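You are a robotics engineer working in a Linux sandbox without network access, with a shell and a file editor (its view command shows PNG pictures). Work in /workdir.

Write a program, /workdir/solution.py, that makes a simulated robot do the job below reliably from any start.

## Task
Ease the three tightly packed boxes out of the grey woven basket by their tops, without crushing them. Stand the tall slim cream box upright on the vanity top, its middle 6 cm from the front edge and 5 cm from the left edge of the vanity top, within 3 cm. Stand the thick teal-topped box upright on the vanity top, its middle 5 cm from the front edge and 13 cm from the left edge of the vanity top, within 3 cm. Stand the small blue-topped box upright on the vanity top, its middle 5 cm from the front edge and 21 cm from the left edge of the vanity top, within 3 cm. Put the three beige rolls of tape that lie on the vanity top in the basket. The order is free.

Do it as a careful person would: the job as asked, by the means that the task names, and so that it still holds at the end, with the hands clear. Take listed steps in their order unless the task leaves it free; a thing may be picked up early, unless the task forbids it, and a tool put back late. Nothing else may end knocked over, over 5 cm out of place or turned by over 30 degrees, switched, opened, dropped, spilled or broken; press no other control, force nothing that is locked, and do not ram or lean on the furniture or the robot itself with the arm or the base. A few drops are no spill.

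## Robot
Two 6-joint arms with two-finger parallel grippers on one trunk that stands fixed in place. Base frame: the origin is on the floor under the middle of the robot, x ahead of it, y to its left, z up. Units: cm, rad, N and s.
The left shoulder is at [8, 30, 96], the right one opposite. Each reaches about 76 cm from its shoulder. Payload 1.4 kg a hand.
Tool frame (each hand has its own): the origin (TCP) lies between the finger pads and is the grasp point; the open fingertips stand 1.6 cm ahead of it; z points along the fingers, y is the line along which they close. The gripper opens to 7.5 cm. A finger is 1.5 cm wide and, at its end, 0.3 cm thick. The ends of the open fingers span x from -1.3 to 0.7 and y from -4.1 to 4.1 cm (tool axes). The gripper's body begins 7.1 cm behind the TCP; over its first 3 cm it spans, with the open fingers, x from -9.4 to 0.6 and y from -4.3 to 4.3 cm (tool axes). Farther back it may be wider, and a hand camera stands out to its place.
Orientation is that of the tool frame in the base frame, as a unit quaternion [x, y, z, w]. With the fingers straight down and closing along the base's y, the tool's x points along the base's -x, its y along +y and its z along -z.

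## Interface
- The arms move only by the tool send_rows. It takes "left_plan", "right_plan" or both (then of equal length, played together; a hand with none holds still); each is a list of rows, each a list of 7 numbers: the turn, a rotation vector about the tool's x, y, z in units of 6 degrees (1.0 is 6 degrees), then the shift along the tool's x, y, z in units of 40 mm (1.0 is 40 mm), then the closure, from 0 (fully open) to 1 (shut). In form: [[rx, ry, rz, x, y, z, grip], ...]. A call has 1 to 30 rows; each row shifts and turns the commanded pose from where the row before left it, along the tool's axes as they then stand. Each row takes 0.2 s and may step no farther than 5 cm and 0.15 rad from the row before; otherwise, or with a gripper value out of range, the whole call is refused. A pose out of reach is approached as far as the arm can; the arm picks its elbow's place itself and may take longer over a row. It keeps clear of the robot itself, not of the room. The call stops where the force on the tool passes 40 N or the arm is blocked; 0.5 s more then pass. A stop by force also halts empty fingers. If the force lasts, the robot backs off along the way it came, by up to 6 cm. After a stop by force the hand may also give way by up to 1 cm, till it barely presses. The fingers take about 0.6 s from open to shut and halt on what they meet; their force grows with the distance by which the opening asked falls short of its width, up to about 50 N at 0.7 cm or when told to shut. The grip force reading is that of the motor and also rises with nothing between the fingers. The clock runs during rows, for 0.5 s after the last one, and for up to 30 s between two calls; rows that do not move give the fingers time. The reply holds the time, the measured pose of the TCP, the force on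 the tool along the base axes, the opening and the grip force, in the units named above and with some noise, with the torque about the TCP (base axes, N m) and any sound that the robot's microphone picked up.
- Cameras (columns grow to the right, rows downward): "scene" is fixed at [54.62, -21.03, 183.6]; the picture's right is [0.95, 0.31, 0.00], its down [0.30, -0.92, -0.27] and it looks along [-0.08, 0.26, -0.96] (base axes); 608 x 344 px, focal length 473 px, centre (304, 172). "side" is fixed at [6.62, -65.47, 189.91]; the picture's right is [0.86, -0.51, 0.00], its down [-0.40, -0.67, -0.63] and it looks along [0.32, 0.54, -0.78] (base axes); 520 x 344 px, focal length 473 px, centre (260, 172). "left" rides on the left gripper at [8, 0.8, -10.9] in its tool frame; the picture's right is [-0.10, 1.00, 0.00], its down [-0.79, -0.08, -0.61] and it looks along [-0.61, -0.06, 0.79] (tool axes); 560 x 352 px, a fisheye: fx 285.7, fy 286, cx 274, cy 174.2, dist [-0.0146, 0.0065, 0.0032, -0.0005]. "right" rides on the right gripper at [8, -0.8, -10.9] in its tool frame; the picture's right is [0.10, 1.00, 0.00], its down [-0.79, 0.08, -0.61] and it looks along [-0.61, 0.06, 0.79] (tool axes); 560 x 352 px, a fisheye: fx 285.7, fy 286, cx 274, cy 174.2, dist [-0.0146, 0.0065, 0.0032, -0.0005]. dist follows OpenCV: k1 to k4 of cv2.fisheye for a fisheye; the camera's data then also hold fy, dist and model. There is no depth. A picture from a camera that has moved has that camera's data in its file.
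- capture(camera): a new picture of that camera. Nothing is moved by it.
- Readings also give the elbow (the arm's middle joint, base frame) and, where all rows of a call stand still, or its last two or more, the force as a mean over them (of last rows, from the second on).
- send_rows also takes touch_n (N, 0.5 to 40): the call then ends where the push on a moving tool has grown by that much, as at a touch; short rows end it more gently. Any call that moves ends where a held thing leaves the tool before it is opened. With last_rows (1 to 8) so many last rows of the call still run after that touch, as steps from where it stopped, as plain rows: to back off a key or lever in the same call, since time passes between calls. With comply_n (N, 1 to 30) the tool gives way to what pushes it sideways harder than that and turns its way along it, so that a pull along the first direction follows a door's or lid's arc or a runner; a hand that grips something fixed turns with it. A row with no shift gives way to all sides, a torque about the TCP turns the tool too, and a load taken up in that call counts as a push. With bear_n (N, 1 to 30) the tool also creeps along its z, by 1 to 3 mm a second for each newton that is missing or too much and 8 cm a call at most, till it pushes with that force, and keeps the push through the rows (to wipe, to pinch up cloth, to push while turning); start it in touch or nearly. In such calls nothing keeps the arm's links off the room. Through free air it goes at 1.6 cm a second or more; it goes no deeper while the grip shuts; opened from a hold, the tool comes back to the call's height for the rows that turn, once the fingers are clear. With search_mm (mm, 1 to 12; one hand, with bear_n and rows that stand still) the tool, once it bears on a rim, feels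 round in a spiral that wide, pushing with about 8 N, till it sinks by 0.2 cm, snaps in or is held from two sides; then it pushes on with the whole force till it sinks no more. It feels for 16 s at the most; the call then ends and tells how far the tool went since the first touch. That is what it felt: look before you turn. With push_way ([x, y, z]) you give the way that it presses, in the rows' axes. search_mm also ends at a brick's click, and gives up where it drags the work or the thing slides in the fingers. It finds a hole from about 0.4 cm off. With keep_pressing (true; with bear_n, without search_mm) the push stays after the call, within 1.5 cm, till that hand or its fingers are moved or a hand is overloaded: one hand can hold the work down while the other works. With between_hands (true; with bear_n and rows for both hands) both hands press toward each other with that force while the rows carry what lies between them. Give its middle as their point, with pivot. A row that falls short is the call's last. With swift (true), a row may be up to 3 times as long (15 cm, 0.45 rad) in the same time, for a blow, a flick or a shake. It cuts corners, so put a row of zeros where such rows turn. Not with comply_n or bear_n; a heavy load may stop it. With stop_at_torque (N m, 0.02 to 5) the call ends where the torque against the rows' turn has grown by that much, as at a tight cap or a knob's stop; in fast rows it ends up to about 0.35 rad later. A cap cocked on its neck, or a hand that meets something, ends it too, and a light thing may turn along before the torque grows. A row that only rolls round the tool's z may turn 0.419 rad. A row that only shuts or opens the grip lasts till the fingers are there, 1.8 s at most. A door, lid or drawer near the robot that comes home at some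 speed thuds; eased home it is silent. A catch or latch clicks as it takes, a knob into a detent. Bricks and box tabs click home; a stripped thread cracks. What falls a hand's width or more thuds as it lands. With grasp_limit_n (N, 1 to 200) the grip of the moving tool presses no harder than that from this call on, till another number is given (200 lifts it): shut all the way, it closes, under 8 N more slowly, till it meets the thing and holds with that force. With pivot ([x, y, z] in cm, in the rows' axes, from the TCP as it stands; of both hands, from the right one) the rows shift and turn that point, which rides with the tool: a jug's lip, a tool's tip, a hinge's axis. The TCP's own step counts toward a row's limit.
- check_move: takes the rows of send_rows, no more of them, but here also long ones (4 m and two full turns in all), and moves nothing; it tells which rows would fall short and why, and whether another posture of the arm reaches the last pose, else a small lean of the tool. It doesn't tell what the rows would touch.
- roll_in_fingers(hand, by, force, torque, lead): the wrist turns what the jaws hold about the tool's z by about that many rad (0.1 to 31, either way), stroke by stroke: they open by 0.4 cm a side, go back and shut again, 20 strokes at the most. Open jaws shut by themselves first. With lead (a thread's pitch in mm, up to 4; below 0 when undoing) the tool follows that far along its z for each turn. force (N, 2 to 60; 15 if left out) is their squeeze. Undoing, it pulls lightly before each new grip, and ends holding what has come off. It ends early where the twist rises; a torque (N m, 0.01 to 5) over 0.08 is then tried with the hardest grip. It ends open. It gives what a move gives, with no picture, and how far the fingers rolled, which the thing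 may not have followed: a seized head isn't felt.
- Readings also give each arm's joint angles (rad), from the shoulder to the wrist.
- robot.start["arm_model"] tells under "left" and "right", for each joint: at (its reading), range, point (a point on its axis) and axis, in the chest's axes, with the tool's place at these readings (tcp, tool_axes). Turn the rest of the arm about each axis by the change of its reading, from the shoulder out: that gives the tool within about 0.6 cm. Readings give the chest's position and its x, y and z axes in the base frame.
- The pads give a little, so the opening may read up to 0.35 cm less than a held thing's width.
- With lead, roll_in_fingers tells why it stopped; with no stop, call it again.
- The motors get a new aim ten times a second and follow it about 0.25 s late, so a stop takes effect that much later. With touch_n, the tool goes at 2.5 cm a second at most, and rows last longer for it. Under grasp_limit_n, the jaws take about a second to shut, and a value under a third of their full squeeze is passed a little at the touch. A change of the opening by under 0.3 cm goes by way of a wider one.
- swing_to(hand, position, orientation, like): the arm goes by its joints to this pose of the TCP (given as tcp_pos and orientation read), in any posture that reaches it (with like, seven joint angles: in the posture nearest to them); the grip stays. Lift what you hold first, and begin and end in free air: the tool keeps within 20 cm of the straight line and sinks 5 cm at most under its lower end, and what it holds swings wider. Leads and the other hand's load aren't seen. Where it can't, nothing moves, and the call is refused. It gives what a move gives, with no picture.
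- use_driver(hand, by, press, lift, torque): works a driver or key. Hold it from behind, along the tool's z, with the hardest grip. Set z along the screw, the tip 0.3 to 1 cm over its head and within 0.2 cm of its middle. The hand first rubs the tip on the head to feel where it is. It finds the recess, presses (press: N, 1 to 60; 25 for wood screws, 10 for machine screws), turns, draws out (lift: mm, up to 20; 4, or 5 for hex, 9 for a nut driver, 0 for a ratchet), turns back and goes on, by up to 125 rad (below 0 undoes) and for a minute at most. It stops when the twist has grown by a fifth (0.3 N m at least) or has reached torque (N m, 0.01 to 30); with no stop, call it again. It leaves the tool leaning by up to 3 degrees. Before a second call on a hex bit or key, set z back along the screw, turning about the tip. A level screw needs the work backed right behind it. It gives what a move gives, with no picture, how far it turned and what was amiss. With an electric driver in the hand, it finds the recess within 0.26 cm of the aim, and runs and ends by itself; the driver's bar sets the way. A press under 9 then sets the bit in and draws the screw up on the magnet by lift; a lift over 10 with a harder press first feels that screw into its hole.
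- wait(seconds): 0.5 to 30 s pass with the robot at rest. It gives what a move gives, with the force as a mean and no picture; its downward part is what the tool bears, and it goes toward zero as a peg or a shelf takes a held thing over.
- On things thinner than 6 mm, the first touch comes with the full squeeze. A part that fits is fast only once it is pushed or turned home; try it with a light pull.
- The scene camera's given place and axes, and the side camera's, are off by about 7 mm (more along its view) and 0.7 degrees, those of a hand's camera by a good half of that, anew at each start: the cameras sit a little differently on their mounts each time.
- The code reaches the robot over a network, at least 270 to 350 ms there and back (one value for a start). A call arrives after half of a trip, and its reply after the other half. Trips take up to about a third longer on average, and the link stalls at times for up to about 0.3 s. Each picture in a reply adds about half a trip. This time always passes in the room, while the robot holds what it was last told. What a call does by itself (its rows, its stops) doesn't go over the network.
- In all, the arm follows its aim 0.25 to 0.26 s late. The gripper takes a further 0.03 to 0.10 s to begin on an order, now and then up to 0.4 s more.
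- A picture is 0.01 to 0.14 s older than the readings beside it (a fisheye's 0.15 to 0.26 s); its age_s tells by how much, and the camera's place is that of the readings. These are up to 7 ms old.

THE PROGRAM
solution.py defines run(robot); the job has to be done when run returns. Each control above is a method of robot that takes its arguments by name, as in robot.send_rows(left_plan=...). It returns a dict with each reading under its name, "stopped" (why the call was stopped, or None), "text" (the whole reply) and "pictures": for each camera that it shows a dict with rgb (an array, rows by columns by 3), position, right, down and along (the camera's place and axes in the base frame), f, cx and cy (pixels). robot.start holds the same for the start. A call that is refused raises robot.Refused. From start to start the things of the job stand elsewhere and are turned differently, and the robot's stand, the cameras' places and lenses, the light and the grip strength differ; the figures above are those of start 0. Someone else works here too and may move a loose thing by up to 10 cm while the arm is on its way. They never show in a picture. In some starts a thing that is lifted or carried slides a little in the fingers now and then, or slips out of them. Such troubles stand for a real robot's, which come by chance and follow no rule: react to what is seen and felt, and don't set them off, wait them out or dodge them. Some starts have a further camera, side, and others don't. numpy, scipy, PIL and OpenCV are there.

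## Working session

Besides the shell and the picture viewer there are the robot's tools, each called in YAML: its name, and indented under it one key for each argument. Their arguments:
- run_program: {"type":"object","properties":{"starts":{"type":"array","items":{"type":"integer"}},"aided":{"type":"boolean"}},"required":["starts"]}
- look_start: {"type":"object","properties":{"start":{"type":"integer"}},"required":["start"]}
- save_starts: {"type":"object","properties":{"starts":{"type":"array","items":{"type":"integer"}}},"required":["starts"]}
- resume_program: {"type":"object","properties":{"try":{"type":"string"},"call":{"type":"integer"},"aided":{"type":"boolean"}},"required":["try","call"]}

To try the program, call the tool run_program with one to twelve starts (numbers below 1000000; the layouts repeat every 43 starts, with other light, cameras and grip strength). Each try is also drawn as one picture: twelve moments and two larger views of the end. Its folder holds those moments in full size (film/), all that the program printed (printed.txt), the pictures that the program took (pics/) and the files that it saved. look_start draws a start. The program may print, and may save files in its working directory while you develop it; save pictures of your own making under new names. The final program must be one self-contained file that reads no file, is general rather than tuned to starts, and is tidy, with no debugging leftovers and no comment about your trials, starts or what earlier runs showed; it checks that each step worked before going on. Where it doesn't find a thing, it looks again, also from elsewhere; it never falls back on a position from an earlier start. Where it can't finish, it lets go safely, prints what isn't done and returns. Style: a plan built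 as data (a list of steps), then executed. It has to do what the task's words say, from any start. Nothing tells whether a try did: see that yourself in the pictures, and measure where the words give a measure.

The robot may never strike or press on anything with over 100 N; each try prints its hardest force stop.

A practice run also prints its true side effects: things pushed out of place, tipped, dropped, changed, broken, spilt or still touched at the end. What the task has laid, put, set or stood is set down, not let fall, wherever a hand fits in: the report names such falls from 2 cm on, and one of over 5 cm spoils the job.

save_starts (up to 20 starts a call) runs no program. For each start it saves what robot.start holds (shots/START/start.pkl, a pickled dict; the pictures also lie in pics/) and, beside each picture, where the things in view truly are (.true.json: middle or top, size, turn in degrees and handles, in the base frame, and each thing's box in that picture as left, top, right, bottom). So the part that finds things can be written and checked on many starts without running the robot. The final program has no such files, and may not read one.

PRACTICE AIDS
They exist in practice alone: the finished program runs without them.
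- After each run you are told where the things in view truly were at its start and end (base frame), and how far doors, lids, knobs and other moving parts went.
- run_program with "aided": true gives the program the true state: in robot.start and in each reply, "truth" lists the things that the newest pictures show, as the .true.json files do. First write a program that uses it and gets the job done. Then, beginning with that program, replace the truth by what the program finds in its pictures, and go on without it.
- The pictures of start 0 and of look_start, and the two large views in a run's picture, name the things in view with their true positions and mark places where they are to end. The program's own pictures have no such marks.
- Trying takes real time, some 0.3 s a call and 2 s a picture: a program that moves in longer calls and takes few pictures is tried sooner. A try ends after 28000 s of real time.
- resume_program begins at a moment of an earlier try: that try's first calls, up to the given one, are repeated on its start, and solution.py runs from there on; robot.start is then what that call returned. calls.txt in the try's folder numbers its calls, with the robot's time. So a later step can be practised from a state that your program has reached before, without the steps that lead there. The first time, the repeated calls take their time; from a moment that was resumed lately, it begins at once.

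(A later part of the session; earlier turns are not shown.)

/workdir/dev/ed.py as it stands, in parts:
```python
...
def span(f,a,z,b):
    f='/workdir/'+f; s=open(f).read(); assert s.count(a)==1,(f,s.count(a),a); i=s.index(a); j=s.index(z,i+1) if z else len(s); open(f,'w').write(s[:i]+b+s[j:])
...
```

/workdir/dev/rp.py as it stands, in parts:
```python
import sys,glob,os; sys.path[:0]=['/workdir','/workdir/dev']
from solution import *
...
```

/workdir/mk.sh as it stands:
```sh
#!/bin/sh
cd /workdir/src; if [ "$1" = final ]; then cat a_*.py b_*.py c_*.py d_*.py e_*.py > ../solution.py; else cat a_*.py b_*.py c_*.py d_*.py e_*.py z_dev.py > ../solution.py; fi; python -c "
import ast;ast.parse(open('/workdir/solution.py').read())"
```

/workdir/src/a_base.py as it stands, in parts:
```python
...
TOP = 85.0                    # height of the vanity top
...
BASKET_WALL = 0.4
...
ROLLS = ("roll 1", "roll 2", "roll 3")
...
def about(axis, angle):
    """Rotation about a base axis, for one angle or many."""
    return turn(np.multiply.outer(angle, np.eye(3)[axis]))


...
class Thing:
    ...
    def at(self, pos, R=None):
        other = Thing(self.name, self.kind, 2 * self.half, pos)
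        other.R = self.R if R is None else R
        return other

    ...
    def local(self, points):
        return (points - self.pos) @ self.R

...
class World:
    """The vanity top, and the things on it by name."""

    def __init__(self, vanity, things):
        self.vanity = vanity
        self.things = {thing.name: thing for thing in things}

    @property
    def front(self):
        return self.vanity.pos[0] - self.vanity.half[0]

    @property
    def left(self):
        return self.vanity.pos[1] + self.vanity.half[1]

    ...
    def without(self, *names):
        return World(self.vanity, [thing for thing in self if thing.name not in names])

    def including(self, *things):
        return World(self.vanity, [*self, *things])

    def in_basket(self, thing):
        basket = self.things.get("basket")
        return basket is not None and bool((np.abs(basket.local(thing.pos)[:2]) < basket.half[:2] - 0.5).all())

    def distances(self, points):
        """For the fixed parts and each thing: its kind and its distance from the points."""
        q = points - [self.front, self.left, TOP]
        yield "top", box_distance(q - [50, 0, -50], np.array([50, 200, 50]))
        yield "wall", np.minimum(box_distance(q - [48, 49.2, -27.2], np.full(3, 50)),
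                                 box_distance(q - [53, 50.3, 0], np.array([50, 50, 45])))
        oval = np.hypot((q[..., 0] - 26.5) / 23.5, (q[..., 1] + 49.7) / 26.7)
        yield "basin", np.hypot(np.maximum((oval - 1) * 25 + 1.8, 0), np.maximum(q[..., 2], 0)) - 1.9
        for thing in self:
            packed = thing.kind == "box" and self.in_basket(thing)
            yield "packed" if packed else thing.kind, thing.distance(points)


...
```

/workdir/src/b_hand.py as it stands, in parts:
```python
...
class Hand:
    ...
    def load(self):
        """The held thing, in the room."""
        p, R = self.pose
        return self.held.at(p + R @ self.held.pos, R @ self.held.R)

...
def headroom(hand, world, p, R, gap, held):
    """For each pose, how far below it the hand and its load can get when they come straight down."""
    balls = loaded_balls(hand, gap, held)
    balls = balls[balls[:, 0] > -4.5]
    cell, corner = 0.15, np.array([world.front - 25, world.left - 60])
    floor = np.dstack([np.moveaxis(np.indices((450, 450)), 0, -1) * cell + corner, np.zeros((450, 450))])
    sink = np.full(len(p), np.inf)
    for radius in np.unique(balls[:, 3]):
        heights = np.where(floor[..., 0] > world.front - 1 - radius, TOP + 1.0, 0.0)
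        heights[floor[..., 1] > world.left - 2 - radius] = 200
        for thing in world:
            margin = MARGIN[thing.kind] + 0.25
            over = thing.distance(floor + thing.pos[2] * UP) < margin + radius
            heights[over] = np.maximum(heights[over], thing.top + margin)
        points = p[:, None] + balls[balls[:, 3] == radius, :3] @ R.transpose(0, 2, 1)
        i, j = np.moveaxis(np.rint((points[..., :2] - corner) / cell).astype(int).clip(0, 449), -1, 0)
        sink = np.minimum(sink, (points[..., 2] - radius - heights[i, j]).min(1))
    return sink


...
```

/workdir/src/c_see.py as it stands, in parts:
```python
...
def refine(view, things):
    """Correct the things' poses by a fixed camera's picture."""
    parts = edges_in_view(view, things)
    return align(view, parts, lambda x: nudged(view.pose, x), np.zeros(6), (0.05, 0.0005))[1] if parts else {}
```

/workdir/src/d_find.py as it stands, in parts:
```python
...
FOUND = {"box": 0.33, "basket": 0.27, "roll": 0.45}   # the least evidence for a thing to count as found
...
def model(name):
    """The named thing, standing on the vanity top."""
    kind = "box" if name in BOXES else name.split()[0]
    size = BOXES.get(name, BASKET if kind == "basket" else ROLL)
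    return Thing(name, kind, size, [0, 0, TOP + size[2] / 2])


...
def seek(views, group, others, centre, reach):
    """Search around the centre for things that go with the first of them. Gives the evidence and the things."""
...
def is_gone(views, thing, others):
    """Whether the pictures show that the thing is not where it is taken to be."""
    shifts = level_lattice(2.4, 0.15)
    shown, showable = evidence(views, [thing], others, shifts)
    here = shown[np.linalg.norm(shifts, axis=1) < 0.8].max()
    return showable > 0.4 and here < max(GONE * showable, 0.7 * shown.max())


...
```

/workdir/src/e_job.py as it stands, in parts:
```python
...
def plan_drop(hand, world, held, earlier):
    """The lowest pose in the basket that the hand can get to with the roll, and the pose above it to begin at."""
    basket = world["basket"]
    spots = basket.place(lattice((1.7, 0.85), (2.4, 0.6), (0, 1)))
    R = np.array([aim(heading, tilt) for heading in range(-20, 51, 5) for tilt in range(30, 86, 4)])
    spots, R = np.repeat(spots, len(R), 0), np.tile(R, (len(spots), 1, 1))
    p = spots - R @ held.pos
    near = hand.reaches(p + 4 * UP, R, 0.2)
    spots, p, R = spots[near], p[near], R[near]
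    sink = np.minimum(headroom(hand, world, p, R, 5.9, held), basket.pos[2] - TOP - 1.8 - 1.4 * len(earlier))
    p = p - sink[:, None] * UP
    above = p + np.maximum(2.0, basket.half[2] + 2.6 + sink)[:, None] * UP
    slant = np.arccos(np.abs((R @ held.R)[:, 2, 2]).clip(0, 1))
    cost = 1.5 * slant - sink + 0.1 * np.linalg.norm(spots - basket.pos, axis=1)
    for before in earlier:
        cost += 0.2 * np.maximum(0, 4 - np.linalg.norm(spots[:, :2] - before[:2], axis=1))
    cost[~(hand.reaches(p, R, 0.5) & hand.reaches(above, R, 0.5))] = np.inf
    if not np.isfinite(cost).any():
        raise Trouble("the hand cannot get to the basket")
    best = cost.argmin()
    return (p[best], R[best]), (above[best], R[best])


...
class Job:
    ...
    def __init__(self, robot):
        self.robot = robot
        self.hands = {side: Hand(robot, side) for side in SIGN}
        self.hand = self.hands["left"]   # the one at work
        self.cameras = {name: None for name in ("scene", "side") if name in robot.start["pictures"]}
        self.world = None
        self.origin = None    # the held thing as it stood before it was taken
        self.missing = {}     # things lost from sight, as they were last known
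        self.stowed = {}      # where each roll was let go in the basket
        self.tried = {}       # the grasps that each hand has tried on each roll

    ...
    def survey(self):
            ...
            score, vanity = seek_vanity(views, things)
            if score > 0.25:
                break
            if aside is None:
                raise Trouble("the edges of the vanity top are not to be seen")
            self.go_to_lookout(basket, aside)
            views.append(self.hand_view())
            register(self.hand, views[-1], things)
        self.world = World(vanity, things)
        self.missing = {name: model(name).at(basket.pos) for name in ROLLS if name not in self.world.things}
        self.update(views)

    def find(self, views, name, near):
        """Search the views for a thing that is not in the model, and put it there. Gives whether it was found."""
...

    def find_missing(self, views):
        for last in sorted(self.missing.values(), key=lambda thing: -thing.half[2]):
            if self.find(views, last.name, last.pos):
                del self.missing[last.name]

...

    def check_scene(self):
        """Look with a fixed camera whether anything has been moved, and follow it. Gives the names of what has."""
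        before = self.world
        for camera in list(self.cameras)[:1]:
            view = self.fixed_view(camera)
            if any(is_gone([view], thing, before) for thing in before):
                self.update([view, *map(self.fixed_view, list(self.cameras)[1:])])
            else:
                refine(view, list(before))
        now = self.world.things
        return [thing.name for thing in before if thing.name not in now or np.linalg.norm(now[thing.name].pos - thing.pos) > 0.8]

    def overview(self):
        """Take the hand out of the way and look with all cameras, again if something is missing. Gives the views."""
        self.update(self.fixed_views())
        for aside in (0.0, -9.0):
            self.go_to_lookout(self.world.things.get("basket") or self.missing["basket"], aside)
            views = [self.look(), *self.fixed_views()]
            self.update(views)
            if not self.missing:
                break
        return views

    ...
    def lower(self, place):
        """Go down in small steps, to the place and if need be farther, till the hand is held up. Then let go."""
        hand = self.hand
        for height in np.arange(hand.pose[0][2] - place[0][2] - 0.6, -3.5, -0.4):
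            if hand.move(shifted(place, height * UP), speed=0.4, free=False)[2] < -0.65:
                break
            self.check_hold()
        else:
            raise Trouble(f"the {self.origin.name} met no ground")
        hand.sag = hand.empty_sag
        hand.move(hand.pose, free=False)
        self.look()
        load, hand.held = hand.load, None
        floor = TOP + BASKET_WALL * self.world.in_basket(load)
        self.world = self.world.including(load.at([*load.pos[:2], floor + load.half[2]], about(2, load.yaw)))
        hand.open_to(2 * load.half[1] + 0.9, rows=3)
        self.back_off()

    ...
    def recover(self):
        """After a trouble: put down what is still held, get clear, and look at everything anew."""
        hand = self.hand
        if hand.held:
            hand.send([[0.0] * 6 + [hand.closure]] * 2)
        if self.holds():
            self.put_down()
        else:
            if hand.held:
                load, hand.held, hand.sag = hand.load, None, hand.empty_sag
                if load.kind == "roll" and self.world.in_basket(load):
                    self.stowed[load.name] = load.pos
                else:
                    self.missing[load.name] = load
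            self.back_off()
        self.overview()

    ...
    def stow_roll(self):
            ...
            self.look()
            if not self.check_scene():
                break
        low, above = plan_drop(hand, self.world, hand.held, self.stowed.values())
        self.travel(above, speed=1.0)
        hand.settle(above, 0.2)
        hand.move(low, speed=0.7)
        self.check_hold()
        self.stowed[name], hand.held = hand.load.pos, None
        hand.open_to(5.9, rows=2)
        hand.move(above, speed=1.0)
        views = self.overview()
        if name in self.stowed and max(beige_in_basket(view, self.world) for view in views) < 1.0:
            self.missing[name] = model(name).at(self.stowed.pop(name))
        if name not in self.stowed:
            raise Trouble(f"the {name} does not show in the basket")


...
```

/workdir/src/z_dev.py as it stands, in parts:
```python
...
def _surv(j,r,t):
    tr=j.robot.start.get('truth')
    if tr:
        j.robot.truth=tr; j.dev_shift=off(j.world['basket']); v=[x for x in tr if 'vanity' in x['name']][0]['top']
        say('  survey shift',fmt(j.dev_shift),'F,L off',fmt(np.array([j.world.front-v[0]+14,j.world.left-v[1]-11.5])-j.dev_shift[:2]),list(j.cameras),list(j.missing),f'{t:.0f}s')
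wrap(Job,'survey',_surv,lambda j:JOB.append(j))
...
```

```bash
cd /workdir && python - <<'E'
import sys; sys.path.insert(0,'/workdir/dev'); from ed import *
sub(A,'''    """The vanity top, and the things on it by name."""

    def __init__(self, vanity, things):
        self.vanity = vanity
        self.things = {thing.name: thing for thing in things}
''','''    """The vanity top, and the things on it by name. What is lost from sight still counts as being in the way."""

    def __init__(self, vanity, things, lost=()):
        self.vanity = vanity
        self.things = {thing.name: thing for thing in things}
        self.lost = {thing.name: thing for thing in lost if thing.name not in self.things}
        self.known = {**self.things, **self.lost}
''')
sub(A,'''        return World(self.vanity, [thing for thing in self if thing.name not in names])
''','''        return World(self.vanity, [thing for thing in self if thing.name not in names], self.lost.values())
''')
sub(A,'''        return World(self.vanity, [*self, *things])

    def in_basket(self, thing):
        basket = self.things.get("basket")
        return basket is not None and bool((np.abs(basket.local(thing.pos)[:2]) < basket.half[:2] - 0.5).all())
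''','''        return World(self.vanity, [*self, *things], self.lost.values())

    def losing(self, *things):
        return World(self.vanity, self.without(*(thing.name for thing in things)), [*self.lost.values(), *things])

    def in_basket(self, thing):
        basket = self.known["basket"]
        return bool((np.abs(basket.local(thing.pos)[:2]) < basket.half[:2] - 0.5).all())

    def landed(self, thing):
        """The thing standing upright on what is below it."""
        floor = TOP + BASKET_WALL * self.in_basket(thing)
        return thing.at([*thing.pos[:2], floor + thing.half[2]], about(2, thing.yaw))
''')
sub(A,'''        for thing in self:
            packed =''','''        for thing in self.known.values():
            packed =''')
sub(B,'''        for thing in world:
            margin =''','''        for thing in world.known.values():
            margin =''')
sub(E,'''        self.missing = {}     # things lost from sight, as they were last known
''','')
sub(E,'''        self.stowed = {}      # where each roll was let go in the basket
''','''        self.stowed = {}      # each roll in the basket, as it was let go
''')
sub(E,'''        self.world = World(vanity, things)
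        self.missing = {name: model(name).at(basket.pos) for name in ROLLS if name not in self.world.things}
''','''        self.world = World(vanity, things, [model(name).at(basket.pos) for name in ROLLS])
''')
span(E,'''    def find_missing(self, views):''','''    def check_scene(self):''','''    def find_lost(self, views):
        for last in sorted(self.world.lost.values(), key=lambda thing: -thing.half[2]):
            self.find(views, last.name, last.pos)

    def update(self, views):
        """Search the views for what is lost, has moved or has come out of the basket again."""
        self.find_lost(views)
        world = self.world
        gone = [thing for thing in world if is_gone(views, thing, world)]
        if any(thing.kind == "basket" for thing in gone):
            group = sorted(filter(world.in_basket, world), key=lambda thing: -thing.top)
            score, found = seek(views, group, world, group[0].pos, 14)
            if score > FOUND["basket"]:
                world = world.including(*found)
                gone = [thing for thing in world if thing.kind != "basket" and is_gone(views, thing, world)]
        self.world = world.losing(*gone)
        if gone:
            self.find_lost(views)
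        for name, roll in list(self.stowed.items())[-1:]:
            if self.find(views, name, roll.pos):
                del self.stowed[name]
        for view in views:
            if view.fisheye is None:
                refine(view, list(self.world))

''')
sub(E,'''again if something is missing. Gives''','''again if something is lost. Gives''')
sub(E,'''self.world.things.get("basket") or self.missing["basket"], aside)''','''self.world.known["basket"], aside)''')
sub(E,"            if not self.missing:\n","            if not self.world.lost:\n")
sub(E,'''        floor = TOP + BASKET_WALL * self.world.in_basket(load)
        self.world = self.world.including(load.at([*load.pos[:2], floor + load.half[2]], about(2, load.yaw)))
''','''        self.world = self.world.including(self.world.landed(load))
''')
sub(E,'''                    self.stowed[load.name] = load.pos
                else:
                    self.missing[load.name] = load
''','''                    self.stowed[load.name] = load
                else:
                    self.world = self.world.losing(self.world.landed(load))
''')
sub(E,"self.stowed[name], hand.held = hand.load.pos, None","self.stowed[name], hand.held = hand.load, None")
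sub(E,"self.missing[name] = model(name).at(self.stowed.pop(name))","self.world = self.world.losing(self.world.landed(self.stowed.pop(name)))")
sub(E,"spots[:, :2] - before[:2]","spots[:, :2] - before.pos[:2]")
sub(Z,"list(j.missing)","list(j.world.lost)")
E
grep -n "missing\|stowed" src/*.py; ./mk.sh; sed -n '/def update/,/def check_scene/p' src/e_job.py
```

```text
src/e_job.py:132:        self.stowed = {}      # each roll in the basket, as it was let go
src/e_job.py:266:        for name, roll in list(self.stowed.items())[-1:]:
src/e_job.py:268:                del self.stowed[name]
src/e_job.py:441:                    self.stowed[load.name] = load
src/e_job.py:489:            self.travel(plan_drop(hand, self.world, hand.held, self.stowed.values())[1])
src/e_job.py:494:        low, above = plan_drop(hand, self.world, hand.held, self.stowed.values())
src/e_job.py:499:        self.stowed[name], hand.held = hand.load, None
src/e_job.py:503:        if name in self.stowed and max(beige_in_basket(view, self.world) for view in views) < 1.0:
src/e_job.py:504:            self.world = self.world.losing(self.world.landed(self.stowed.pop(name)))
src/e_job.py:505:        if name not in self.stowed:
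src/e_job.py:542:        return len(job.stowed) >= self.count
src/e_job.py:546:        return emptied and len(job.stowed) == self.count - 1
    def update(self, views):
        """Search the views for what is lost, has moved or has come out of the basket again."""
        self.find_lost(views)
        world = self.world
        gone = [thing for thing in world if is_gone(views, thing, world)]
        if any(thing.kind == "basket" for thing in gone):
            group = sorted(filter(world.in_basket, world), key=lambda thing: -thing.top)
            score, found = seek(views, group, world, group[0].pos, 14)
            if score > FOUND["basket"]:
                world = world.including(*found)
                gone = [thing for thing in world if thing.kind != "basket" and is_gone(views, thing, world)]
        self.world = world.losing(*gone)
        if gone:
            self.find_lost(views)
        for name, roll in list(self.stowed.items())[-1:]:
            if self.find(views, name, roll.pos):
                del self.stowed[name]
        for view in views:
            if view.fisheye is None:
                refine(view, list(self.world))

    def check_scene(self):
```

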